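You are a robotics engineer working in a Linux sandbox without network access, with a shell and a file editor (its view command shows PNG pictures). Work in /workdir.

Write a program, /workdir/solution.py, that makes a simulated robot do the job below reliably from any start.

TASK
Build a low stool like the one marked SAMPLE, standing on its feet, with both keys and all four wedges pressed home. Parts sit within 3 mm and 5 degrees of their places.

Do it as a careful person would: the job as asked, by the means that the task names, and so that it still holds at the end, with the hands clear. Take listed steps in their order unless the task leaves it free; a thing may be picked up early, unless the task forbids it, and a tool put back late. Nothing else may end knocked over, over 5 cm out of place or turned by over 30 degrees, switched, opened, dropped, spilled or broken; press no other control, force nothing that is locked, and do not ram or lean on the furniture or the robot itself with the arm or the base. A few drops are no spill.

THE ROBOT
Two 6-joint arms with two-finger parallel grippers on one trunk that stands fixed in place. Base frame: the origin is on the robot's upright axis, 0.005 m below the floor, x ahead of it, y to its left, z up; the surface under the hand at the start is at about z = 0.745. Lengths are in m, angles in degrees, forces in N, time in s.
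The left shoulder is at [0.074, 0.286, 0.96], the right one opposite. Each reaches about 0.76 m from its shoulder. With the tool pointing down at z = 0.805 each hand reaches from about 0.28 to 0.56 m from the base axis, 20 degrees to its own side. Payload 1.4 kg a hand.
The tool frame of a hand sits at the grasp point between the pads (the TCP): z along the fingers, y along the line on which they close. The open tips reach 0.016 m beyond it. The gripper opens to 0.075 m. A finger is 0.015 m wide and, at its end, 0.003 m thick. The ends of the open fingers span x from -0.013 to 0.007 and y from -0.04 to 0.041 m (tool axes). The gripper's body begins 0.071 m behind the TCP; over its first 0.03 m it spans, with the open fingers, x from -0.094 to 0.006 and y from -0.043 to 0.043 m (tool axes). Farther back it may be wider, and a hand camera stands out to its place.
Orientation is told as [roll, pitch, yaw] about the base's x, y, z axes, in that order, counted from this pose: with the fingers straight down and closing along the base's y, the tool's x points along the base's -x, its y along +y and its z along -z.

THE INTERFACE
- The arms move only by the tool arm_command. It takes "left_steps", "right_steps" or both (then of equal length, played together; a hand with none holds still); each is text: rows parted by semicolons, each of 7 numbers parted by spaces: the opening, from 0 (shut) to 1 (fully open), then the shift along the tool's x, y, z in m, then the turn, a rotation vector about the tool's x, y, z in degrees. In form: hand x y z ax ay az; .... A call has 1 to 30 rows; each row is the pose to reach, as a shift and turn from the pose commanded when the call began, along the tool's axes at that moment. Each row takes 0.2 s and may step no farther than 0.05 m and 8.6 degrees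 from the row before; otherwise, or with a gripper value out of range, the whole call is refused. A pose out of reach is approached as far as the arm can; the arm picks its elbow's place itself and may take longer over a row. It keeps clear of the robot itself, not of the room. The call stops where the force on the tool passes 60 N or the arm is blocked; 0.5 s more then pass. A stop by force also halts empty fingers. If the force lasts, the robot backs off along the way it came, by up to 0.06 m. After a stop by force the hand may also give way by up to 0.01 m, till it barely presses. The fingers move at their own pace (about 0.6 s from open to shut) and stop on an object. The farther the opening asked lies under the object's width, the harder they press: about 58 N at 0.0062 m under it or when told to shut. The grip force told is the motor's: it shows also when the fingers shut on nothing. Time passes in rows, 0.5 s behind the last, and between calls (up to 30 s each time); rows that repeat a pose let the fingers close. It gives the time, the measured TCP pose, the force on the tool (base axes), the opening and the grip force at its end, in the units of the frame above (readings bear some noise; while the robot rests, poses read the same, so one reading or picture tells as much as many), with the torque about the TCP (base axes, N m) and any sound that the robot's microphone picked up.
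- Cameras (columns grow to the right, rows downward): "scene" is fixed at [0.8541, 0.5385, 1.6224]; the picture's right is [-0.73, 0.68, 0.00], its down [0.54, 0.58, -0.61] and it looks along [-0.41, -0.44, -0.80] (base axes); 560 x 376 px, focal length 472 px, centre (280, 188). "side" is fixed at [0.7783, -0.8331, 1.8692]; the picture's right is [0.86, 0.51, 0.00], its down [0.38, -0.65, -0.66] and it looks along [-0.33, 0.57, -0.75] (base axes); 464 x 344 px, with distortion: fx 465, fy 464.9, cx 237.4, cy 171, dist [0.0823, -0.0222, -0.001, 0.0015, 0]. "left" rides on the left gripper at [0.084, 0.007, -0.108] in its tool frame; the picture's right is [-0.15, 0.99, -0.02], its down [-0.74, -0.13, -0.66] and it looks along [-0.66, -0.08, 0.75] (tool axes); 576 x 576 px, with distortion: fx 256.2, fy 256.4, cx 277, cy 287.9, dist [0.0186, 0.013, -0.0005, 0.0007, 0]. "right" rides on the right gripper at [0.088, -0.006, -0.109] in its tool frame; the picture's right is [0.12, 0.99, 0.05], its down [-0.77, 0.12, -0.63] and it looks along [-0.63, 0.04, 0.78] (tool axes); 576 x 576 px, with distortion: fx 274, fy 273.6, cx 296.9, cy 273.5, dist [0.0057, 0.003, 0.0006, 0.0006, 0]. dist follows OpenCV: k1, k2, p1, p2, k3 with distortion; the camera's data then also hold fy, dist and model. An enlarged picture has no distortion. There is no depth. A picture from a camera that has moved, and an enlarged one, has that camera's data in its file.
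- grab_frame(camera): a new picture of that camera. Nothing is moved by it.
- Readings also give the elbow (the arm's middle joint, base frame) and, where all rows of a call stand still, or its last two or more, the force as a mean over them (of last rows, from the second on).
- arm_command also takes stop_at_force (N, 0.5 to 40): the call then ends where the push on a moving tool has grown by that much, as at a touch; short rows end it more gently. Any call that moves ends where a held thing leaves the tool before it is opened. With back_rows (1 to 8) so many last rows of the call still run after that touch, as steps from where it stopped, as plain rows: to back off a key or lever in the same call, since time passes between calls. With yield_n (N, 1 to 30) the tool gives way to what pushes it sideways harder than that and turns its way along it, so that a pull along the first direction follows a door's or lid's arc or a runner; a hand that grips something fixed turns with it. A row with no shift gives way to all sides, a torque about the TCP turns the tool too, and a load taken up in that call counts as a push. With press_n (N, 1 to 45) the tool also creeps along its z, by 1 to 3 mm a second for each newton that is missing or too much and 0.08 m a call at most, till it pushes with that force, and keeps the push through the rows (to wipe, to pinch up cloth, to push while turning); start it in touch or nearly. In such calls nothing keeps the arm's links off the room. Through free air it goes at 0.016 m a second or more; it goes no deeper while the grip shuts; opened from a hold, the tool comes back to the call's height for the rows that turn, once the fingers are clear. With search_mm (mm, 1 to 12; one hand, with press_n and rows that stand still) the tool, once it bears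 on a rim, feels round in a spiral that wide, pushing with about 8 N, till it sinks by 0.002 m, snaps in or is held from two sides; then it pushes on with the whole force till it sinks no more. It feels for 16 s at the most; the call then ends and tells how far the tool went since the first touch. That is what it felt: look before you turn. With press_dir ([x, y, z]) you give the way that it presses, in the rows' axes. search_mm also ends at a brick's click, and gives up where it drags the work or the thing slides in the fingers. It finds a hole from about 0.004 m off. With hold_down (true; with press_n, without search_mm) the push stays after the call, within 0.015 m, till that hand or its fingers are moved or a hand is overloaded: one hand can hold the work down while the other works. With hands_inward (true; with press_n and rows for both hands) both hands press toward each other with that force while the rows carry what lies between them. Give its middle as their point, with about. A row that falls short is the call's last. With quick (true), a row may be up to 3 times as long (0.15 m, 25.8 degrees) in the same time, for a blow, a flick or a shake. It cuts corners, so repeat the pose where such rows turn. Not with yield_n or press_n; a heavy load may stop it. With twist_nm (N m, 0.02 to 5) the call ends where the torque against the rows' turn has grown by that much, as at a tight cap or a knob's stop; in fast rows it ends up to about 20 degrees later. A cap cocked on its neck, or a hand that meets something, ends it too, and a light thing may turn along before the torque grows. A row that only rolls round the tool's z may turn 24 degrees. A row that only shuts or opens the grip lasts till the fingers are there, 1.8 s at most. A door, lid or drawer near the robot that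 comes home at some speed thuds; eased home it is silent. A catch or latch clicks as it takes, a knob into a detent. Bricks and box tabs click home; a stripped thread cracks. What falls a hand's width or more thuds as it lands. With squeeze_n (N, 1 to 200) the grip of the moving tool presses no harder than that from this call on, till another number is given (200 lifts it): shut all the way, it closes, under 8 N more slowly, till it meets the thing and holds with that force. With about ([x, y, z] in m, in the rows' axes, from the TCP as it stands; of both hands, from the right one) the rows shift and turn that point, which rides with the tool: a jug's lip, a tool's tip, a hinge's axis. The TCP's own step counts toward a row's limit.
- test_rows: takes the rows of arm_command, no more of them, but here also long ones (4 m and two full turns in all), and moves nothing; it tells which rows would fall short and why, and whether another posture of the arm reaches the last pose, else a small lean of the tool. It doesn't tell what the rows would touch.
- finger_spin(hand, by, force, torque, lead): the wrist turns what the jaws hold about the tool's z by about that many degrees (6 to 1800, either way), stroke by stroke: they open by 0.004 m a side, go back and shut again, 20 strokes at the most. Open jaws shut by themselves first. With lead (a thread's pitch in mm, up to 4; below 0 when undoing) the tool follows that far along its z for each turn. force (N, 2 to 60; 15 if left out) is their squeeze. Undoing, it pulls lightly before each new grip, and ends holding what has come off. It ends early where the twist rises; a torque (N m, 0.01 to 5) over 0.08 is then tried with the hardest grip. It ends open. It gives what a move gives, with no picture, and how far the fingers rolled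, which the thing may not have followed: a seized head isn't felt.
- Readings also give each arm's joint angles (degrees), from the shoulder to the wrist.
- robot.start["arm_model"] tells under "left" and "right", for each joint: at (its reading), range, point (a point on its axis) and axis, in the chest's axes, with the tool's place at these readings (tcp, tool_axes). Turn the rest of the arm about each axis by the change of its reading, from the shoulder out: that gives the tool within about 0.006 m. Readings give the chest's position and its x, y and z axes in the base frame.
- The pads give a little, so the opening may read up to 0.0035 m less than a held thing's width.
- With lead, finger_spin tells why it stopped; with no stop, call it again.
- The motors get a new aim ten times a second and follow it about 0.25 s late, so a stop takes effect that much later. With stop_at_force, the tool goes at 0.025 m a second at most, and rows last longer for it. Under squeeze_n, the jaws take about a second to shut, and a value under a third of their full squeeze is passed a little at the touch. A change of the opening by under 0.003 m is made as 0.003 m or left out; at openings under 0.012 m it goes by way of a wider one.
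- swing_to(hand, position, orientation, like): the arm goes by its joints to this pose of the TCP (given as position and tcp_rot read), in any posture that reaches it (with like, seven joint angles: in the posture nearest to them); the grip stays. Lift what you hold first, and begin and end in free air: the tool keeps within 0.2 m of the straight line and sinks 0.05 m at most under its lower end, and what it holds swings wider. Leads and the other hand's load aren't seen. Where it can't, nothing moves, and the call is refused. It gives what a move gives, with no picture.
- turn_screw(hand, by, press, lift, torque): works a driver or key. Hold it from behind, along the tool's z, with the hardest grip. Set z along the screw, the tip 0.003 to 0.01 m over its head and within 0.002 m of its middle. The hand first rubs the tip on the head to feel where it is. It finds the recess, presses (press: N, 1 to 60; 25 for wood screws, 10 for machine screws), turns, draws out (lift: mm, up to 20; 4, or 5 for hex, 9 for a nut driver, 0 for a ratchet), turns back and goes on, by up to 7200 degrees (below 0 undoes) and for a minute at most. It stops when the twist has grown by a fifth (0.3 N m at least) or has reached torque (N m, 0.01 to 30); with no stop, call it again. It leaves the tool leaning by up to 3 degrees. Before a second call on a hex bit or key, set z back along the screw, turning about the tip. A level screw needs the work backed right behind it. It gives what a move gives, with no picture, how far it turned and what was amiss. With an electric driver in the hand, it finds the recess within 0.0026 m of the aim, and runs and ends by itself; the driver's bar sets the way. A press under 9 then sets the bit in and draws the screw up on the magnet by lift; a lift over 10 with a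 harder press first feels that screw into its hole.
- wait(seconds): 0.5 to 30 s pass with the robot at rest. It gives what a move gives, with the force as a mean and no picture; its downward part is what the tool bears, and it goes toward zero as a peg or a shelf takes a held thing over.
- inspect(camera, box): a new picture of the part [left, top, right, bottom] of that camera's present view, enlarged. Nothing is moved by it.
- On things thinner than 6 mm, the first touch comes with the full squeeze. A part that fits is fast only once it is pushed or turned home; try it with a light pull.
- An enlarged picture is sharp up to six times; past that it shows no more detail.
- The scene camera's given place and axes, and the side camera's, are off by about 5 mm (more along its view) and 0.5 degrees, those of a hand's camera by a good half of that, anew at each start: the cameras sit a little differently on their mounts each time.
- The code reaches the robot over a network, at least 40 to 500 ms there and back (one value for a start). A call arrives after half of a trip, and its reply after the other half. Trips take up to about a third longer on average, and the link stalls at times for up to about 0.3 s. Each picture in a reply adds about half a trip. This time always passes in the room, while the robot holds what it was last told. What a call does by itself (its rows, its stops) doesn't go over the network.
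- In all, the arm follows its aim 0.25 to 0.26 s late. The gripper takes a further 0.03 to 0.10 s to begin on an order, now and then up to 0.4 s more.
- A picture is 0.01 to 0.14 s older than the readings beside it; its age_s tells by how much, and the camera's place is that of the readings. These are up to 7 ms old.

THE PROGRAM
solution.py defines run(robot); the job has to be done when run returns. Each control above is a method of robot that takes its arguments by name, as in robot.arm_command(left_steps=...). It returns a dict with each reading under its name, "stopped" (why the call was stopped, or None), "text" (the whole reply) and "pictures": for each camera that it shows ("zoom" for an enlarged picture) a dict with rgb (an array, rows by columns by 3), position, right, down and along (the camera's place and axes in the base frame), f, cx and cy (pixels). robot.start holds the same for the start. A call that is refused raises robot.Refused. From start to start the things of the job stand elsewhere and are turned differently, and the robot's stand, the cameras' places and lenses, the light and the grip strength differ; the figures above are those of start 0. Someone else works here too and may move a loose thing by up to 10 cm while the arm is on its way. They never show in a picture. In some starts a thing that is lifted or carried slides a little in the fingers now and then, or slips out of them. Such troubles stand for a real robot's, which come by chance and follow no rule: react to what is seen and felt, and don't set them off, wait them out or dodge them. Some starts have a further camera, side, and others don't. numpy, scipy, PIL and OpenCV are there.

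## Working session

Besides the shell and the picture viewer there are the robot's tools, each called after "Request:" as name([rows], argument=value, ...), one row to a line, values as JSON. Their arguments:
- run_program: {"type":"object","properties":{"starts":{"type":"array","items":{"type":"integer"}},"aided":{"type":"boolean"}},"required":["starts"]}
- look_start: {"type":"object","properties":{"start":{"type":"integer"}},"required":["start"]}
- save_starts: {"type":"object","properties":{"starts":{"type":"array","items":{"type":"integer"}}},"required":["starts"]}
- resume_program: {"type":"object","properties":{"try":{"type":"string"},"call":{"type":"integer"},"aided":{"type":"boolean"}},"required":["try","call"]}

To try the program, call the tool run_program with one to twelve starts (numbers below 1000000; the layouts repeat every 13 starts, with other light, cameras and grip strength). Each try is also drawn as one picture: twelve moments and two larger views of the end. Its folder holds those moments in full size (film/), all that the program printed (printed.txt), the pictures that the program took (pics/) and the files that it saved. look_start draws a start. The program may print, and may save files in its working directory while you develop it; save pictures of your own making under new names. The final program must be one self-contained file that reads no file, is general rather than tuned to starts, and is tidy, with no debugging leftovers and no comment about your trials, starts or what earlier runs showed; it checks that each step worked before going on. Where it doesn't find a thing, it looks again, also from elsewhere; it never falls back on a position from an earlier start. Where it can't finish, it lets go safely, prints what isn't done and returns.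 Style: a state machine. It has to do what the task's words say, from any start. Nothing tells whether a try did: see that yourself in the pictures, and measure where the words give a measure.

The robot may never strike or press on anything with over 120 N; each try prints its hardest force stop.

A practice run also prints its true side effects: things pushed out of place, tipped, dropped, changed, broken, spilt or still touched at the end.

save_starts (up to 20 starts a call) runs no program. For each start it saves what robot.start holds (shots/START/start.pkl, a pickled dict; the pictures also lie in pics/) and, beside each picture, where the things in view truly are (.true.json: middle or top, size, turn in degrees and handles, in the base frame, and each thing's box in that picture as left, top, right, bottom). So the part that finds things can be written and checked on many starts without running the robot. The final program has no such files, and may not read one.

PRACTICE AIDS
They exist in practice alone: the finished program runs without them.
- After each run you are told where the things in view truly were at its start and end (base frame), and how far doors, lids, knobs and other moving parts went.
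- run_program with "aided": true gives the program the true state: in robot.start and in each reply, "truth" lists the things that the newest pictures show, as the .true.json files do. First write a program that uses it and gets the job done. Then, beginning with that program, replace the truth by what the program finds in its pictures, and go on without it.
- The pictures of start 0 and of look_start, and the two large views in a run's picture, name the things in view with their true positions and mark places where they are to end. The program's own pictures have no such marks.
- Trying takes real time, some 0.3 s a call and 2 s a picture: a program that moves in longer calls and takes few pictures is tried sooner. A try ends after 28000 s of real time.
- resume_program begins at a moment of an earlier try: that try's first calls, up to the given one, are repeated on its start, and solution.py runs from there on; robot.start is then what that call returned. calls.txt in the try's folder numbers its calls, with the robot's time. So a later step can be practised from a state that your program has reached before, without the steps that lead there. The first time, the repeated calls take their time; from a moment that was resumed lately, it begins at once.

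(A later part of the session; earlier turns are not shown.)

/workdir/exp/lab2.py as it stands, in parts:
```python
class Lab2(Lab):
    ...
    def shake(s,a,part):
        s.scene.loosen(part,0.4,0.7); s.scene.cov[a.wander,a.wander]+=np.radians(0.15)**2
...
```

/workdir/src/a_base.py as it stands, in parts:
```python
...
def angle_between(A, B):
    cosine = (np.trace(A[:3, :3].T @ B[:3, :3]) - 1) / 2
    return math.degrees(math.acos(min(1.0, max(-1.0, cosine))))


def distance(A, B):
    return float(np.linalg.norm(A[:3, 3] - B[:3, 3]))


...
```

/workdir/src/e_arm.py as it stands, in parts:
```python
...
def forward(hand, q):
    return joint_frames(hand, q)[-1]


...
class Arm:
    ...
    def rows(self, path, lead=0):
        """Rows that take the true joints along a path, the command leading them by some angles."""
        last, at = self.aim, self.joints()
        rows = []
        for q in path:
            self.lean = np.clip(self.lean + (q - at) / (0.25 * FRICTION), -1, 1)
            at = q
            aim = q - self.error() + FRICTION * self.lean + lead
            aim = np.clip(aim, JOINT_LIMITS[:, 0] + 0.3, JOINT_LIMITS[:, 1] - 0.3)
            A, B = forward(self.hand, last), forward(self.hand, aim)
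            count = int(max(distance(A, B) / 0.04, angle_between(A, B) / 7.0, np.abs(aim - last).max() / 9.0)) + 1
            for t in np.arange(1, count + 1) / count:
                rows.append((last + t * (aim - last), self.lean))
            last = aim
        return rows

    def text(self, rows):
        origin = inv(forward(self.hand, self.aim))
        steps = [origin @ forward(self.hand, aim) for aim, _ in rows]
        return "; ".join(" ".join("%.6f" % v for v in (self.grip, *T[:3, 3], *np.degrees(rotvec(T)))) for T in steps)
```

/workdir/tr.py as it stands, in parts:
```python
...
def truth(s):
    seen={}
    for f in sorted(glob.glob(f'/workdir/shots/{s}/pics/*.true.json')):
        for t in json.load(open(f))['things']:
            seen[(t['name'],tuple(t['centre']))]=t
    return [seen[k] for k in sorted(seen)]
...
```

```bash
cd /workdir && cat exp/dbg.py exp/rig1.py exp/lab2.py exp/e12.py mkx.sh mk.sh tr.py; sed -n 296,312p src/d_vision.py
```

```text
def overlay(scene,view,k=1.5):
    im=cv2.resize(view.rgb,None,fx=k,fy=k,interpolation=cv2.INTER_CUBIC)
    im=(255*(im/255.)**0.8).astype(np.uint8)
    m=scene.marks(view,3.0)
    if len(m):
        o,s=scene.match(view,m,3.0)
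        for p,a,b in zip(m.pixel,o,s):
            c=(0,255,0) if abs(a)<1.0 and b>0.2 else (0,120,255) if b<=0.2 else (255,0,255)
            x,y=np.round((p+0.5)*k-0.5).astype(int); im[y,x]=c; im[y,min(x+1,im.shape[1]-1)]=c
    return im
def show(ims,out='m.png',cols=2):
    from PIL import Image
    w=max(i.shape[1] for i in ims);rows=[ims[i:i+cols] for i in range(0,len(ims),cols)]
    W=np.zeros((sum(max(i.shape[0] for i in r) for r in rows),w*min(cols,len(ims)),3),np.uint8);y=0
    for r in rows:
        for j,i in enumerate(r): W[y:y+i.shape[0],j*w:j*w+i.shape[1]]=i
        y+=max(i.shape[0] for i in r)
    Image.fromarray(W).save(out)
def rep(r): return ' '.join('%s:%.2f/%d'%(n.name,a,b) for n,(a,b) in r.items())


import pickle,time
np.set_printoptions(precision=2,suppress=True,linewidth=190)
KIND={'stool foot':'foot','stool end':'end','stool stretcher':'stretcher','seat board':'board','tusk key':'key','tenon wedge':'wedge'}
class Spy:
    def __init__(s,robot): s._r=robot; s.start=robot.start; s.truth=robot.start.get('truth'); s.last=robot.start; s.n=0
    def __getattr__(s,k):
        def f(**kw):
            r=getattr(s._r,k)(**kw); s.n+=1
            if r.get('truth'): s.truth=r['truth']
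            if 'left_position' in r: s.last=r
            for l in r['text'].split('\n'):
                if not l.startswith(('time','left_','right_','chest','left joints','right joints','truth')) and 'left_position' in r and l.strip(): print('   >>',l[:300])
            return r
        return f
class Lab(Rig):
    def __init__(self, robot, truth=None):
        Rig.__init__(self,Spy(robot)); truth=truth or robot.start['truth']; self.n=0
        self.shapes=make_part_shapes(); sc=self.scene
        T=[t for t in truth if t['name'] in KIND]
        b=[t for t in T if t['name']=='seat board'][0]
        s=sc.scale=b['size'][0]/0.28; z0=b['foot_top_z'][0]; sc.cov[0,0]=0.003**2
        sc.reset(self.bench,None,pose((0,0,z0)),(0.01,0.01,0.5),0.001)
        self.parts={}
        for t in T:
            k=KIND[t['name']]; sh=self.shapes[k]; z=t['foot_top_z'][0]-z0-sh.low[2]*s
            inr=k in('end','key','wedge')
            n=Node(k+str(len(self.parts.setdefault(k,[]))),self.bench,flat_pose(*t['centre'][:2],z,t['yaw']),sh,'wood'); n.kind=k
            self.parts[k].append(sc.add(n,(1,1,0.5 if inr else 0.01),(0.5,0.5,1) if inr else (0.01,0.01,1)))
        g=lambda n:np.array([t['centre'] for t in T if t['name']==n])
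        w=g('tenon wedge');d=w[np.argmin(w[:,1])]-w[np.argmax(w[:,1])]; yaw=math.degrees(math.atan2(d[1],d[0]))
        sc.add(Node('endrack',self.bench,flat_pose(*g('stool end').mean(0)[:2],0,yaw),self.shapes['end rack'],'rack'),(1,1,0.01),(0.01,0.01,1))
        sc.add(Node('keyrack',self.bench,flat_pose(*w.mean(0)[:2],0,yaw)@pose((0,0.0275*s,0)),self.shapes['key rack'],'rack'),(1,1,0.01),(0.01,0.01,1))
    def go(self,a,T): self.travel(a,T)
    def off(self,a,T):
        return np.r_[(a.tool.T[:3,3]-T[:3,3])*1000,np.degrees(rotvec(a.tool.T[:3,:3]@T[:3,:3].T))]
    def at(self,node,p=(0,0,0)): return apply(node.world(),np.array(p)/1000*self.scene.scale)
    def rel(self,p,yaw=0,tilt=0): return tool_pose(np.array(p)/1000*self.scene.scale,yaw,tilt)
    def mm(self,*p,yaw=0): return flat_pose(*(np.array(p)/1000*self.scene.scale),yaw)
    def best(self,a,frames,G):
        return max([G,pose(R=rot(Z,180))@G],key=lambda G:min(leeway(inverse(a.hand,F@G)) for F in frames))
    def look(self,*specs,tag='',quiet=False):
        vs=[self.picture(*((s,) if isinstance(s,str) else s)) for s in specs]
        r=self.fit(vs)
        if not quiet: print('look',self.n,tag,rep({n:v for n,v in r.items() if v[0]<0.7 and v[1]>5}))
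        show([overlay(self.scene,v,1) for v in vs],'look%03d.png'%self.n,len(vs)); self.n+=1
        return r
    def true(self,node):
        c=apply(node.world(),node.shape.middle*self.scene.scale)
        ts=[t for t in self.robot.truth if KIND.get(t['name'])==node.kind]
        return (min(ts,key=lambda t:np.linalg.norm(t['centre']-c)) if ts else None),c
    def check(self,node):
        t,c=self.true(node); T=node.world()
        if not t: print('  no truth',node.name); return
        print('  check',node.name,'true',np.array(t['centre'])*1000,t['yaw'],t.get('tilt'),'z',np.array(t['foot_top_z'])*1000-self.floor()*1000,'| est-true',(c-t['centre'])*1000,round(wrap(yaw_of(T)-t['yaw'],180),1),round(tilt_of(T),1))
    def take(self,a,node,w):
        self.set_grip(a,0,5); T=inv(a.tool.T)@node.world(); k=int(np.abs(T[1,:3]).argmax()); m=node.shape.middle*self.scene.scale
        v=T[:3,k]*np.sign(T[1,k]); R=turned(np.cross(v,Y))@T[:3,:3]; p=apply(T,m)*(1,0,1)-R@m
        self.scene.reset(node,a.tool,pose(p,R),np.where(np.arange(3)==k,0.5,2),np.where(np.arange(3)==k,2.5,0.4)); node.gripped=w*self.scene.scale; a.load=node; a.locate(a.q)
    def pick(self,a,node,G,w,lift=0.05,opening=None,hover=0.05):
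        a.grip=min(1,(opening or w+0.02)/FULL_OPENING)
        self.go(a,shifted(node.world()@G,(0,0,hover))); self.look(a.hand,tag='pick')
        T=shifted(node.world()@G,(0,0,0.012)); self.glide(a,T); self.look(a.hand,tag='pick2')
        T=node.world()@G; a.trim(.5); self.glide(a,T,0.006); self.settle(a,T,0.002,3)
        self.take(a,node,w); print('  width',a.width)
        self.glide(a,shifted(T,(0,0,lift)),0.012,3); self.look(a.hand,tag='lifted'); self.check(node); a.trim(.7)
    def tool_for(self,node,W): return W@inv(node.T)
    def put(self,a,node,W,hover=0.04):
        self.go(a,shifted(self.tool_for(node,W),(0,0,hover))); self.look(a.hand,tag='put')
        self.glide(a,shifted(self.tool_for(node,W),(0,0,0.005))); self.settle(a,shifted(self.tool_for(node,W),(0,0,0.005)),0.002,3)
        self.glide(a,shifted(self.tool_for(node,W),(0,0,-0.003)),0.004); print('  put',self.off(a,self.tool_for(node,W)),a.force)
        N=inv(self.bench.world())@node.world()
        self.release(a,node,self.bench,flat_pose(*N[:2,3],0,yaw_of(N)),(2,2,.01),(.01,.01,2))
        self.glide(a,shifted(a.tool.T,(0,0,hover)),0.015); self.look(a.hand,tag='left it'); self.check(node)
    def release(self,a,node,parent,T,mm,deg,extra=0.016):
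        self.set_grip(a,node.gripped+extra,3); a.load=None; self.scene.reset(node,parent,T,mm,deg); a.locate(a.q)
    def rest(self,a): self.go(a,tool_pose((0.27,0.36 if a.hand=='left' else -0.36,1.02),0,15))
    def dump(self,name='state.pkl'):
        idx={n:i for i,n in enumerate(self.scene.nodes)}
        S=dict(nodes=[(idx.get(n.parent),n.T,getattr(n,'gripped',None)) for n in self.scene.nodes],scale=self.scene.scale,values=self.scene.values,cov=self.scene.cov,n=self.n,
            arms={h:dict(q=a.q,lean=a.lean,aim=a.aim,grip=a.grip,width=a.width,load=idx.get(a.load)) for h,a in self.arms.items()})
        pickle.dump(S,open(name,'wb')); print('DUMP',name,'call',self.robot.n)
    def load(self,S):
        N=self.scene.nodes
        for n,(p,T,w) in zip(N,S['nodes']): n.parent=None if p is None else N[p]; n.T=T; n.gripped=w
        self.scene.scale,self.scene.values,self.scene.cov,self.n=S['scale'],S['values'],S['cov'],S['n']
        for h,d in S['arms'].items():
            a=self.arms[h]; a.__dict__.update(d); a.load=None if d['load'] is None else N[d['load']]; a.locate(a.q)
class Lab2(Lab):
    def __init__(s,*a):
        Lab.__init__(s,*a); s.plan=Planner(s)
    def fetch(s,part,ways,arms=None,lift=0.045,**kw):
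        t=time.time(); p=s.plan.choose(part,ways,arms,**kw); assert p,'no plan '+part.name
        print('PLAN',part.name,p.arm.hand,'cost %.1f'%p.cost,'at',apply(p.grasp,PAD)*1000,'tilt',round(180-tilt_of(p.grasp)),'%.1fs'%(time.time()-t))
        for a in s.arms.values():
            if a is not p.arm and not a.load and distance(a.tool.T,pose((0.27,0.36 if a.hand=='left' else -0.36,1.02)))>0.03: s.rest(a)
        s.pick(p.arm,part,p.grasp,p.width/s.scene.scale,lift,p.opening,0.045); return p
    def move(s,part,W,arms=None):
        p=s.fetch(part,[[lifted(V,0.04),V] for V in (W,W@HALF_TURN)],arms); s.put(p.arm,part,p.way[-1]); return p
    def relpose(s,part,W):
        T=inv(W)@part.world(); return np.r_[T[:3,3]*1000,np.degrees(rotvec(T))]
    def shake(s,a,part):
        s.scene.loosen(part,0.4,0.7); s.scene.cov[a.wander,a.wander]+=np.radians(0.15)**2
    def drive(s,a,part,home,d,limit,step=0.004,n=16,cb=None):
        """push the held part along direction d (world) toward pose home()"""
        f=0
        for i in range(n):
            W=home(); left=(W[:3,3]-part.world()[:3,3])@d
            s.glide(a,s.tool_for(part,shifted(W,-d*(left-step))),0.002,2,force=d*f)
            f=max(0,-a.force@d); print('   drive',s.relpose(part,home()),a.force)
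            if cb: cb()
            if f>limit: break
        return f
    def ease(s,a,f,d):
        T=a.tool.T.copy()
        for k in (0.5,0): s.glide(a,shifted(T,-d*f*(1-k)/4000),0.01,2,force=d*f*k)
def run(robot):
    g=Lab2(robot); L,R=g.arms['left'],g.arms['right']; P=g.parts; z0=g.floor()
    g.rest(R); g.rest(L); g.look('left','scene'); g.look('right')
    f=P['foot'][0]; e=P['end'][0]
    g.move(f,flat_pose(0.33,-0.06,z0,110))
    F=g.mm(0,0,24)
    p=g.fetch(e,[[lifted(V,0.06),V] for V in (f.world()@F,f.world()@F@HALF_TURN)],[R],lift=0.05)
    if angle_between(p.way[-1],f.world())>90: F=F@HALF_TURN
    home=lambda:f.world()@F
    goal=lambda dz:lifted(g.tool_for(e,home()),dz/1000)
    g.go(R,goal(50)); g.look('right',('scene',g.at(f,(0,0,60)),0.15),tag='over')
    g.glide(R,goal(23)); g.look('right',('right',g.at(f,(0,0,30)),0.12),('scene',g.at(f,(0,0,40)),0.12),tag='close'); g.check(e); g.check(f)
    g.settle(R,goal(21),0.001); print(g.relpose(e,home()))
    def cb():
        g.shake(R,e); g.scene.loosen(f,(1,1,0),(0,0,1)); g.look('right',quiet=True); print('      seen',g.relpose(e,home())); g.check(e)
    ff=g.drive(R,e,home,-Z,35,cb=cb,n=14)
    g.ease(R,ff,-Z); cb()
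    g.glide(R,goal(20),0.004); g.look('right',('scene',g.at(f,(0,0,40)),0.15),tag='pull'); g.check(e); g.check(f); print(R.force)
    g.glide(R,goal(-2),0.004); g.check(f)
#!/bin/bash
cd /workdir; ./mk.sh src/a_base.py src/b_shape.py src/c_parts.py src/d_vision.py src/e_arm.py src/f_rig.py src/g_plan.py exp/dbg.py exp/rig1.py exp/lab2.py "$@"
#!/bin/bash
cd /workdir; cat "$@" > solution.py; python3 -m py_compile solution.py
import json,glob,pickle
def truth(s):
    seen={}
    for f in sorted(glob.glob(f'/workdir/shots/{s}/pics/*.true.json')):
        for t in json.load(open(f))['things']:
            seen[(t['name'],tuple(t['centre']))]=t
    return [seen[k] for k in sorted(seen)]
def start(s): return pickle.load(open(f'/workdir/shots/{s}/start.pkl','rb'))

    @staticmethod
    def match(view, m, reach):
        """For each mark, the offset of the likeliest step across it, and how marked that step is."""
        steps = np.arange(-reach - 1.5, reach + 1.6, 0.5)
        line = m.pixel[:, None] + steps[:, None] * m.normal[:, None]
        colour = np.mean([lookup(view.colour, line + k * m.tangent[:, None]) for k in (-2, -1, 0, 1, 2)], axis=0)
        change = colour[:, 4:] + colour[:, 3:-1] - colour[:, 1:-3] - colour[:, :-4]
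        steps = steps[2:-2]
        size = np.linalg.norm(change, axis=2)
        contrast = size / (colour[:, 2:-2, 0] + 30)
        woody = lookup(view.wood, line[:, 4:]) - lookup(view.wood, line[:, :-4])
        sense = np.where(woody * m.wood[:, None] < 0, 0.15, 1.0) * np.where(change[..., 0] * m.lit[:, None] < 0, 0.4, 1.0)
        peak = np.pad((size[:, 1:-1] >= size[:, :-2]) & (size[:, 1:-1] > size[:, 2:]), ((0, 0), (1, 1)))
        strength = peak * sense * contrast ** 2 / (contrast ** 2 + 0.2 ** 2)
        best = np.clip((strength * np.exp(-0.5 * (steps / (0.5 * reach)) ** 2)).argmax(1), 1, len(steps) - 2)
        rows = np.arange(len(m))
```

View /workdir/start0/pics/000_scene.png

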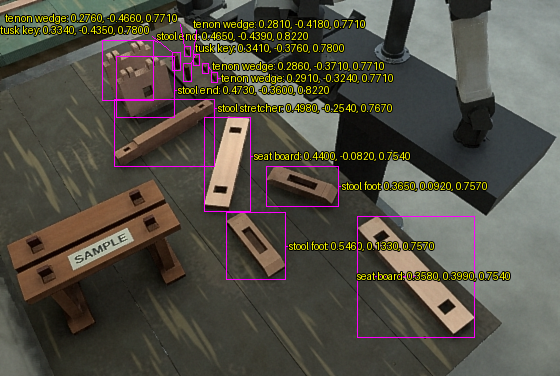

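```bash
cd /workdir && python3 - <<'E'
import re
s=open('src/e_arm.py').read()
old=s[s.index("            A, B = forward(self.hand, last), forward(self.hand, aim)"):s.index("            last = aim\n")]
new='''            rows += [(step, self.lean) for step in self._steps(last, aim)]
'''
s=s.replace(old,new)
s=s.replace('''    def text(self, rows):''','''    def _steps(self, start, goal):
        """Joint angles from start to goal, close enough together for a row each."""
        for count in itertools.count(int(np.abs(goal - start).max() / 9.0) + 1):
            steps = np.linspace(start, goal, count + 1)
            tools = [forward(self.hand, q) for q in steps]
            if all(distance(A, B) < 0.045 and angle_between(A, B) < 7.8 for A, B in zip(tools, tools[1:])):
                return steps[1:]

    def text(self, rows):''')
open('src/e_arm.py','w').write(s)
E
tail -32 src/e_arm.py; cat runs/017*/printed.txt | tail -30; ./mkx.sh exp/e12.py
```

```text
            yield Solid(shape, size, tools @ T), 0.0
        for index, link in enumerate(self.links):
            yield Solid(link.shape, 1.0, frames[:, index + 1]), 0.008

    def solids(self, q, opening):
        return [Solid(shape, size, T[0]) for (shape, size, T), _ in self.bodies([q], opening)]

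    def rows(self, path, lead=0):
        """Rows that take the true joints along a path, the command leading them by some angles."""
        last, at = self.aim, self.joints()
        rows = []
        for q in path:
            self.lean = np.clip(self.lean + (q - at) / (0.25 * FRICTION), -1, 1)
            at = q
            aim = q - self.error() + FRICTION * self.lean + lead
            aim = np.clip(aim, JOINT_LIMITS[:, 0] + 0.3, JOINT_LIMITS[:, 1] - 0.3)
            rows += [(step, self.lean) for step in self._steps(last, aim)]
            last = aim
        return rows

    def _steps(self, start, goal):
        """Joint angles from start to goal, close enough together for a row each."""
        for count in itertools.count(int(np.abs(goal - start).max() / 9.0) + 1):
            steps = np.linspace(start, goal, count + 1)
            tools = [forward(self.hand, q) for q in steps]
            if all(distance(A, B) < 0.045 and angle_between(A, B) < 7.8 for A, B in zip(tools, tools[1:])):
                return steps[1:]

    def text(self, rows):
        origin = inv(forward(self.hand, self.aim))
        steps = [origin @ forward(self.hand, aim) for aim, _ in rows]
        return "; ".join(" ".join("%.6f" % v for v in (self.grip, *T[:3, 3], *np.degrees(rotvec(T)))) for T in steps)
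PLAN end0 right cost 0.6 at [ 0.   0.  84.2] tilt 8 0.0s
Traceback (most recent call last):
  File "solution.py", line 1293, in run
    p=g.fetch(e,[[lifted(V,0.06),V] for V in (f.world()@F,f.world()@F@HALF_TURN)],[R],lift=0.05)
  File "solution.py", line 1266, in fetch
    if a is not p.arm and not a.load and distance(a.tool.T,pose((0.27,0.36 if a.hand=='left' else -0.36,1.02)))>0.03: s.rest(a)
                                                                                                                      ~~~~~~^^^
  File "solution.py", line 1247, in rest
    def rest(self,a): self.go(a,tool_pose((0.27,0.36 if a.hand=='left' else -0.36,1.02),0,15))
                      ~~~~~~~^^^^^^^^^^^^^^^^^^^^^^^^^^^^^^^^^^^^^^^^^^^^^^^^^^^^^^^^^^^^^^^^^
  File "solution.py", line 1204, in go
    def go(self,a,T): self.travel(a,T)
                      ~~~~~~~~~~~^^^^^
  File "solution.py", line 1036, in travel
    self.play({arm: arm.rows([q for stop in stops for q in (stop, stop)])}, 2)
    ~~~~~~~~~^^^^^^^^^^^^^^^^^^^^^^^^^^^^^^^^^^^^^^^^^^^^^^^^^^^^^^^^^^^^^^^^^
  File "solution.py", line 1021, in play
    reply = self.robot.arm_command(**{arm.hand + "_steps": arm.text(rows) for arm, rows in parts.items()}, **options)
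  File "solution.py", line 1179, in f
    r=getattr(s._r,k)(**kw); s.n+=1
Refused: row 1 steps farther than a row can; nothing moved
```

Request:
run_program(starts=[0], aided=true)

```text
start 0: the program ran to its end; ended at 92 s after 65 calls; force stops 0; side effects: st end0 is still touched; picture: runs/018_start0/film.png
truly, at the start (base frame, m): stool stretcher middle [0.498, -0.254, 0.767], turned 179.0 degrees; stool end middle [0.473, -0.36, 0.822], turned -96.0 degrees; stool foot middle [0.365, 0.092, 0.757], turned -157.0 degrees; seat board middle [0.44, -0.082, 0.754], turned 40.0 degrees; tusk key middle [0.341, -0.376, 0.78], turned -96.0 degrees; stool end middle [0.465, -0.439, 0.822], turned -96.0 degrees; stool foot middle [0.546, 0.133, 0.757], turned 173.0 degrees; seat board middle [0.358, 0.399, 0.754], turned 81.0 degrees; tusk key middle [0.334, -0.435, 0.78], turned -96.0 degrees; tenon wedge middle [0.291, -0.324, 0.771], turned -96.0 degrees; tenon wedge middle [0.286, -0.371, 0.771], turned -96.0 degrees; tenon wedge middle [0.281, -0.418, 0.771], turned -96.0 degrees; tenon wedge middle [0.276, -0.466, 0.771], turned -96.0 degrees
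truly, at the end (base frame, m): stool stretcher middle [0.498, -0.254, 0.767], turned 179.0 degrees; stool end middle [0.326, -0.065, 0.824], turned -71.0 degrees; stool foot middle [0.325, -0.065, 0.757], turned -71.0 degrees; seat board middle [0.44, -0.082, 0.754], turned 40.0 degrees; tusk key middle [0.341, -0.376, 0.78], turned -96.0 degrees; stool end middle [0.465, -0.439, 0.822], turned -96.0 degrees; stool foot middle [0.546, 0.133, 0.757], turned 173.0 degrees; seat board middle [0.358, 0.399, 0.754], turned 81.0 degrees; tusk key middle [0.334, -0.435, 0.78], turned -96.0 degrees; tenon wedge middle [0.291, -0.324, 0.771], turned -96.0 degrees; tenon wedge middle [0.286, -0.371, 0.771], turned -96.0 degrees; tenon wedge middle [0.281, -0.418, 0.771], turned -96.0 degrees; tenon wedge middle [0.276, -0.466, 0.771], turned -96.0 degrees
 -70.0 0 z [ 22.76 169.76] | est-true [-1.17  0.47  0.98] -0.3 0.3
   drive [ 0.06 -0.85 13.24 -0.13  0.22 -0.1 ] [ 1.    0.83 -0.85]
      seen [ 0.21 -0.62 12.77 -0.25  0.11  0.19]
  check end0 true [329. -59. 837.] -70.0 0 z [ 17.76 164.76] | est-true [-0.78 -0.06  0.13] 0.0 0.3
   drive [-0.78 -0.78  8.71 -0.11  0.25  0.03] [ 0.2   0.26 -1.  ]
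      seen [-0.4  -0.37  8.67 -0.19  0.15 -0.14]
  check end0 true [328. -59. 832.] -70.0 0 z [ 13.75 160.75] | est-true [-0.56  0.36  1.03] -0.3 0.2
   drive [-0.49 -0.13  4.44 -0.19  0.17 -0.26] [-0.21 -0.16 -0.14]
      seen [-0.24 -0.17  4.63 -0.2   0.05 -0.2 ]
  check end0 true [328. -59. 828.] -70.0 0 z [  9.76 156.76] | est-true [-0.35  0.4   0.99] -0.4 0.2
   drive [-0.35 -0.33  0.49 -0.21  0.12 -0.33] [-0.37 -0.36 -0.67]
      seen [-0.11 -0.5   0.55 -0.25 -0.01 -0.11]
  check end0 true [328. -59. 824.] -70.0 0 z [  5.76 152.76] | est-true [-0.75  0.1   0.9 ] -0.4 0.3
   drive [-0.03 -0.43 -0.26 -0.23  0.   -0.16] [1.12 0.81 7.97]
      seen [-0.14 -0.36  0.22 -0.1  -0.06 -0.11]
  check end0 true [328. -59. 824.] -70.0 0 z [  5.76 151.76] | est-true [-0.77  0.16  0.57] -0.3 0.1
   drive [ 0.01  0.05 -0.72  0.08 -0.08  0.04] [-2.99 -1.68 17.08]
      seen [-0.15 -0.21  0.13 -0.09 -0.11 -0.05]
  check end0 true [328. -59. 824.] -70.0 0 z [  5.76 151.76] | est-true [-0.66  0.25  0.47] -0.3 0.1
   drive [ 0.43 -1.52 -1.61 -0.13  0.03 -0.03] [-1.1  -0.01 24.68]
      seen [-0.21 -0.16  0.09 -0.02  0.03 -0.  ]
  check end0 true [328. -59. 824.] -70.0 0 z [  5.76 151.76] | est-true [-0.61  0.11  0.43] -0.3 0.0
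   drive [ 0.86 -2.54 -3.85 -0.43 -0.14  0.08] [ 1.    1.66 28.67]
      seen [-0.2  -0.26  0.04 -0.05  0.02  0.05]
  check end0 true [328. -59. 824.] -70.0 0 z [  5.77 151.77] | est-true [-0.68  0.09  0.38] -0.2 0.1
   drive [ 0.26 -0.63 -1.72 -0.1   0.04  0.06] [-4.09 -2.33 35.6 ]
      seen [-0.14 -0.23  0.01 -0.08  0.02 -0.  ]
  check end0 true [328. -59. 824.] -70.0 0 z [  5.77 151.77] | est-true [-0.64  0.12  0.34] -0.3 0.1
      seen [ 0.11 -1.86  3.24 -0.99 -0.5   0.22]
  check end0 true [326. -62. 827.] -70.0 1 z [  7.75 155.75] | est-true [-1.13  0.06  0.58] -0.2 1.1
look 23 pull foot0:0.63/185
  check end0 true [326. -64. 842.] -71.0 0 z [ 23.8 170.8] | est-true [-0.31  0.13  0.89] 0.6 0.3
  check foot0 true [325. -64. 757.] -71.0 0 z [-0.2 23.8] | est-true [1.1  0.55 0.06] 0.5 0.0
[ 1.57  1.95 -2.8 ]
  check foot0 true [325. -65. 757.] -71.0 0 z [-0.2 23.8] | est-true [1.1  1.55 0.06] 0.5 0.0
```

```bash
cd /workdir && cat runs/018*/printed.txt | head -40; ls runs/018*
```

```text
look 0  
look 1  
PLAN foot0 left cost 0.5 at [-0.   -0.    9.21] tilt 8 0.0s
look 2 pick board0:0.58/26
look 3 pick2 
  width 0.0408
look 4 lifted 
  check foot0 true [366.  92. 804.] -158.0 1 z [46.13 71.13] | est-true [-0.38 -0.36 -0.78] 0.5 0.8
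look 5 put 
  put [-1.44 -0.08 -0.12 -0.08  0.22  0.37] [-3.8   2.65  7.5 ]
look 6 left it 
  check foot0 true [329. -58. 757.] -70.0 0 z [ 0.02 24.02] | est-true [-0.62 -0.17 -0.14] 0.2 0.0
PLAN end0 right cost 0.6 at [ 0.    0.   84.19] tilt 8 0.0s
look 7 pick endrack:0.63/21
look 8 pick2 endrack:0.63/20
  width 0.0195
look 9 lifted endrack:0.64/19
  check end0 true [ 471. -363.  869.] -96.0 1 z [ 49.97 196.97] | est-true [-0.8   0.19  0.22] 0.6 0.7
look 10 over 
look 11 close 
  check end0 true [330. -61. 847.] -70.0 0 z [ 28.75 175.75] | est-true [-0.72  0.19  0.98] 0.2 0.3
  check foot0 true [329. -58. 757.] -70.0 0 z [-0.25 23.75] | est-true [-0.28  0.03  0.11] 0.1 0.0
[-0.29  0.04 21.53  0.13 -0.08 -0.08]
   drive [ 1.54  0.13 17.47 -0.06 -0.13 -0.44] [-1.35 -0.57 -1.19]
      seen [ 1.57 -0.67 17.62 -0.24 -0.11 -0.36]
  check end0 true [330. -60. 841.] -70.0 0 z [ 22.76 169.76] | est-true [-1.17  0.47  0.98] -0.3 0.3
   drive [ 0.06 -0.85 13.24 -0.13  0.22 -0.1 ] [ 1.    0.83 -0.85]
      seen [ 0.21 -0.62 12.77 -0.25  0.11  0.19]
  check end0 true [329. -59. 837.] -70.0 0 z [ 17.76 164.76] | est-true [-0.78 -0.06  0.13] 0.0 0.3
   drive [-0.78 -0.78  8.71 -0.11  0.25  0.03] [ 0.2   0.26 -1.  ]
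      seen [-0.4  -0.37  8.67 -0.19  0.15 -0.14]
  check end0 true [328. -59. 832.] -70.0 0 z [ 13.75 160.75] | est-true [-0.56  0.36  1.03] -0.3 0.2
   drive [-0.49 -0.13  4.44 -0.19  0.17 -0.26] [-0.21 -0.16 -0.14]
      seen [-0.24 -0.17  4.63 -0.2   0.05 -0.2 ]
  check end0 true [328. -59. 828.] -70.0 0 z [  9.76 156.76] | est-true [-0.35  0.4   0.99] -0.4 0.2
   drive [-0.35 -0.33  0.49 -0.21  0.12 -0.33] [-0.37 -0.36 -0.67]
      seen [-0.11 -0.5   0.55 -0.25 -0.01 -0.11]
  check end0 true [328. -59. 824.] -70.0 0 z [  5.76 152.76] | est-true [-0.75  0.1   0.9 ] -0.4 0.3
   drive [-0.03 -0.43 -0.26 -0.23  0.   -0.16] [1.12 0.81 7.97]
      seen [-0.14 -0.36  0.22 -0.1  -0.06 -0.11]
calls.txt
film
film.png
look000.png
look001.png
look002.png
look003.png
look004.png
look005.png
look006.png
look007.png
look008.png
look009.png
look010.png
look011.png
look012.png
look013.png
look014.png
look015.png
look016.png
look017.png
look018.png
look019.png
look020.png
look021.png
look022.png
look023.png
pics
printed.txt
solution.py
```

```bash
cd /workdir
cat t12.py; python3 t12.py; ls -la m.png
```

```text
for f in 'src/a_base.py src/b_shape.py src/c_parts.py src/d_vision.py src/e_arm.py'.split(): exec(open(f).read())
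from tr import *
import re,glob
ims=[]
for s in range(13):
    T=truth(s); k=330
    im=np.full((int(1.5*k*0.62),int(1.5*k),3),255,np.uint8)
    f=lambda x,y:(int((0.8-y)*k),int((0.98-x)*k))
    for h in (0.3,-0.3):
        for r in (0.47,0.62): cv2.circle(im,f(0.06,h),int(r*k),(200,200,200))
    for x in (0.3,0.4,0.5,0.6): cv2.line(im,f(x,0.02),f(x,-0.02),(0,0,0))
    for t in T:
        c={'stool foot':(0,120,0),'stool end':(200,0,0),'stool stretcher':(0,0,220),'seat board':(200,140,0)}.get(t['name'],(0,0,0))
        P=apply(flat_pose(*t['centre'],t['yaw']),np.array([(-1,-1,0),(1,-1,0),(1,1,0),(-1,1,0)])*t['size']/2)
        cv2.polylines(im,[np.array([f(*p[:2]) for p in P])],True,c)
    cv2.putText(im,str(s),(3,15),0,0.5,(0,0,0)); cv2.rectangle(im,(0,0),im.shape[1::-1],(0,0,0)); ims.append(im[50:-30])
exec(open('exp/plot.py').read()); grid(ims,3)
for z in (0.76,0.82,0.9,0.96,1.0):
    print(z,[ (tilt,max([0]+[r for r in np.arange(0.2,0.8,0.005) if leeway(inverse('right',tool_pose((0.06+r,-0.3,z),yaw,tilt)))>3]).__round__(3)) for yaw,tilt in ((0,0),(90,0),(0,15),(0,30),(0,45),(45,30),(45,45),(90,30))])
0.76 [(0, np.float64(0.48)), (0, np.float64(0.52)), (15, np.float64(0.545)), (30, np.float64(0.605)), (45, np.float64(0.665)), (30, np.float64(0.58)), (45, np.float64(0.625)), (30, np.float64(0.52))]
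0.82 [(0, np.float64(0.47)), (0, np.float64(0.515)), (15, np.float64(0.535)), (30, np.float64(0.6)), (45, np.float64(0.66)), (30, np.float64(0.575)), (45, np.float64(0.62)), (30, np.float64(0.51))]
0.9 [(0, np.float64(0.445)), (0, np.float64(0.485)), (15, np.float64(0.51)), (30, np.float64(0.58)), (45, np.float64(0.645)), (30, np.float64(0.55)), (45, np.float64(0.6)), (30, np.float64(0.475))]
0.96 [(0, np.float64(0.395)), (0, np.float64(0.435)), (15, np.float64(0.485)), (30, np.float64(0.555)), (45, np.float64(0.625)), (30, np.float64(0.525)), (45, np.float64(0.575)), (30, np.float64(0.41))]
1.0 [(0, np.float64(0.33)), (0, np.float64(0.37)), (15, np.float64(0.46)), (30, np.float64(0.53)), (45, np.float64(0.605)), (30, np.float64(0.5)), (45, np.float64(0.555)), (30, 0)]
-rw-r--r-- 1 agent agent 116839 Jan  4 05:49 m.png
```

View /workdir/m.png

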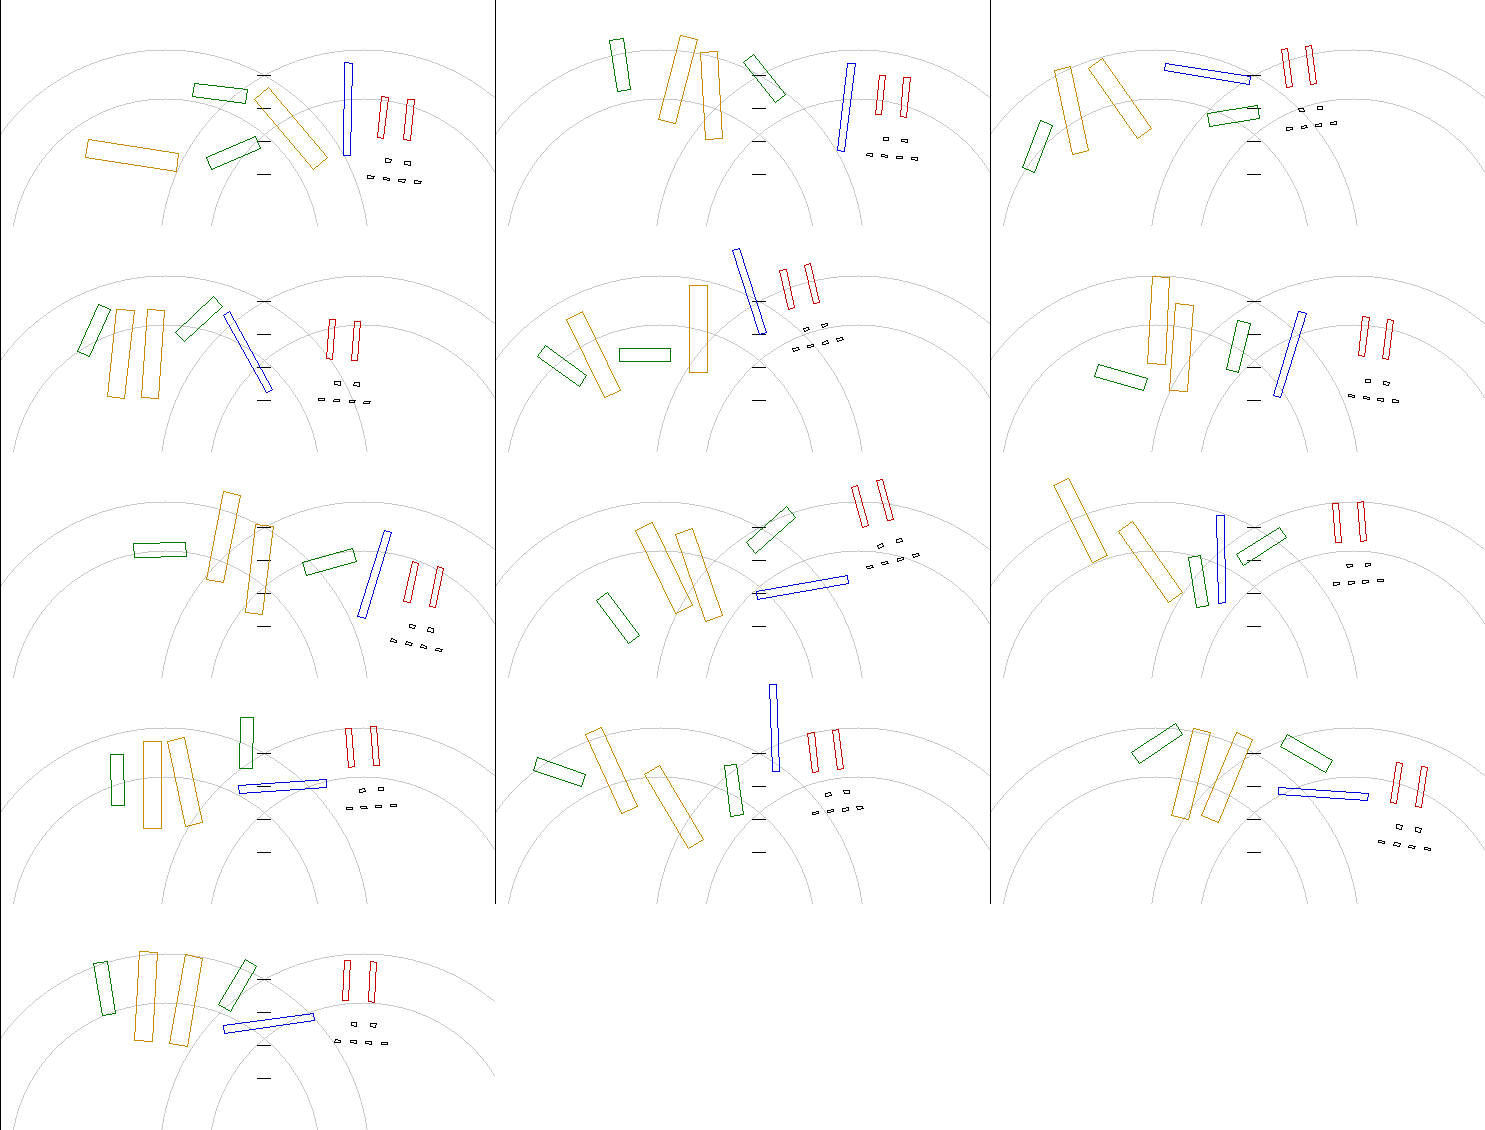

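```bash
cd /workdir && python3 - <<'E'
from tr import *
for s in range(13):
    T=truth(s)
    print(s,[ (t['centre'],t['size'],t['yaw']) for t in T if t['name']=='sample stool'], len(T), set(t['name'] for t in T)-{'stool foot','stool end','stool stretcher','seat board','tusk key','tenon wedge','sample stool'})
E
cat t13.py; cat exp/dims.py | head -30; cat D.json
```

```text
0 [] 13 set()
1 [] 13 set()
2 [] 13 set()
3 [] 13 set()
4 [] 13 set()
5 [] 13 set()
6 [] 13 set()
7 [] 13 set()
8 [] 13 set()
9 [] 13 set()
10 [] 13 set()
11 [] 13 set()
12 [] 13 set()
for f in 'src/a_base.py src/b_shape.py src/c_parts.py src/d_vision.py src/e_arm.py exp/plot.py'.split(): exec(open(f).read())
from tr import *
ims=[]
for s in range(12):
    T=truth(s); S=start(s); z0=T[0]['foot_top_z'][0]
    w=np.array([t['centre'] for t in T if t['name']=='tenon wedge']);d=w[np.argmin(w[:,1])]-w[np.argmax(w[:,1])]; yaw=math.degrees(math.atan2(d[1],d[0]))
    F=flat_pose(*w.mean(0)[:2],z0,yaw); k=300
    u,v=np.meshgrid(np.arange(-1.1,0.45,1/k),np.arange(0.62,-0.25,-1/k))
    P=apply(F,np.dstack([u,v,0*u]))
    cam=Node('c',None,camera_pose(S['pictures']['scene'])); V=View(S['pictures']['scene'],cam)
    px=V.project(apply(inv(cam.T),P)); im=lookup(V.rgb,px)*V.inside(px)[...,None]
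    im=(255*(im/255.)**0.7).astype(np.uint8)
    for y in (0,-0.05,-0.1): cv2.line(im,(0,int((0.62-y)*k)),(30,int((0.62-y)*k)),(255,0,0)); im[int((0.62-y)*k),::12]=(255,0,0)
    o=apply(inv(F),(0.4,0,z0)); cv2.circle(im,(int((o[0]+1.1)*k),int((0.62-o[1])*k)),3,(0,0,255),-1)
    cv2.putText(im,str(s),(3,15),0,0.5,(255,255,0)); ims.append(im)
grid(ims,3)
D0=dict(fw=21,fl=82,fh=24,fc=66,fe=14,mx=8.5,my=33,md=6,
 et=10,ew=63,bt=18,btx=8,bty=32.5,btc=3,eh=108,ox=12.5,oz0=35,oz1=66,ty=32.5,tw=14,th=22,tc=2.5,tch=5,k1=3,k0=0.5,kz=3,
 sl=141,sw=12,sh=44,ss=88,s0=7,s1=37,sc=3,scl=6,q0=106,q1=123,q1b=117.5,qw=5.5,
 bl=140,bw=28,bh=18,hx=98,hw=10.5,hy=14.5,
 kh=64,kx1=8.75,kxa=-8.75,kxb=0,ky=5,kyb=5, wh=36,wx=9.5,wxb=9.5,wy=3.5,wyb=0.5,
 r1x=60,r1y=45,r1h=22,r2x=95,r2y0=-45,r2y1=45,r2h=18)
def shapes(D):
    class d: pass
    d.__dict__
    d=type('d',(),D)
    S={}
    S['foot']=mirrored([np.vstack([box(-d.fw,d.fw,d.my,d.fc,0,d.fh),[(x,d.fl,z) for x in(-d.fw,d.fw) for z in (0,d.fe)]])],Y)+mirrored([box(d.mx,d.fw,-d.my,d.my,0,d.fh)],X)+[box(-d.mx,d.mx,-d.my,d.my,0,d.md)]
    H=d.eh
    def prong(sg):
        a=lambda v:d.ty+sg*v
        kk=lambda z:d.k0+(d.k1-d.k0)*(z-d.kz)/(d.th-d.kz)
        return loft((-d.et,d.et,a(d.k0),a(d.tw),H+d.kz),(-d.et,d.et,a(kk(d.th-d.tch)),a(d.tw),H+d.th-d.tch),(-d.et+d.tc,d.et-d.tc,a(d.k1),a(d.tw-d.tc),H+d.th))
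    S['end']=mirrored([box(-d.et,d.et,d.ox,d.ew,0,H),box(-d.et,d.et,d.ty-d.tw,d.ty+d.tw,H,H+d.kz),prong(1),prong(-1)],Y)+[box(-d.et,d.et,-d.ox,d.ox,0,d.oz0),box(-d.et,d.et,-d.ox,d.ox,d.oz1,H),
      loft((-d.btx+d.btc,d.btx-d.btc,-d.bty+d.btc,d.bty-d.btc,-d.bt),(-d.btx,d.btx,-d.bty,d.bty,-d.bt+5),(-d.btx,d.btx,-d.bty,d.bty,0))]
    S['stretcher']=[box(-d.ss,d.ss,-d.sw,d.sw,0,d.sh)]+mirrored([box(d.ss,d.q0,-d.sw,d.sw,d.s0,d.s1),np.vstack([loft((d.q1b,d.sl-d.scl,-d.sw,d.sw,d.s0),(d.q1,d.sl-d.scl,-d.sw,d.sw,d.s1)),[(d.sl,y,z) for y in(-d.sw+d.sc,d.sw-d.sc) for z in(d.s0+d.sc,d.s1-d.sc)]])]+mirrored([box(d.q0,d.q1,d.qw,d.sw,d.s0,d.s1)],Y),X)
    S['board']=[box(-d.hx+d.hw,d.hx-d.hw,-d.bw,d.bw,0,d.bh)]+mirrored([box(d.hx+d.hw,d.bl,-d.bw,d.bw,0,d.bh)]+mirrored([box(d.hx-d.hw,d.hx+d.hw,d.hy,d.bw,0,d.bh)],Y),X)
    S['key']=[loft((d.kxa,d.kxb,-d.kyb,d.kyb,0),(-d.kx1,d.kx1,-d.ky,d.ky,d.kh))]
    S['wedge']=[loft((-d.wxb,d.wxb,-d.wyb,d.wyb,0),(-d.wx,d.wx,-d.wy,d.wy,d.wh))]
    S['endrack']=[box(-d.r1x,d.r1x,-d.r1y,d.r1y,0,d.r1h)]
    S['keyrack']=[box(-d.r2x,d.r2x,d.r2y0,d.r2y1,0,d.r2h)]
    return S
{"fw": 21.0, "fl": 82.0, "fh": 24.0, "fc": 66.0, "fe": 12.0, "mx": 10.4, "my": 35.4, "md": 5, "et": 10.0, "ew": 63.0, "bt": 18, "btx": 10.0, "bty": 35.0, "btc": 3, "eh": 110.0, "ox": 12.4, "oz0": 38.6, "oz1": 69.4, "ty": 34.0, "tw": 15.0, "th": 20.0, "tc": 2, "tch": 2.8, "k1": 2.83, "k0": 0.4, "kz": 4, "sl": 141.0, "sw": 12.0, "sh": 44.0, "ss": 85.0, "s0": 7.0, "s1": 37.0, "sc": 2.8, "scl": 4, "q0": 103, "q1": 119, "q1b": 119, "qw": 5.4, "bl": 140, "bw": 28.0, "bh": 18.0, "hx": 95.0, "hw": 10.4, "hy": 15.4, "kh": 64.0, "kx1": 8.75, "kxa": -4.75, "kxb": 4.75, "ky": 5, "kyb": 5, "wh": 36.0, "wx": 9.5, "wxb": 9.5, "wy": 3.63, "wyb": 0.65, "r1x": 65.0, "r1y": 52.0, "r1h": 22.0, "r2x": 95.0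, "r2y0": -47.5, "r2y1": 47.5, "r2h": 22.0}
```

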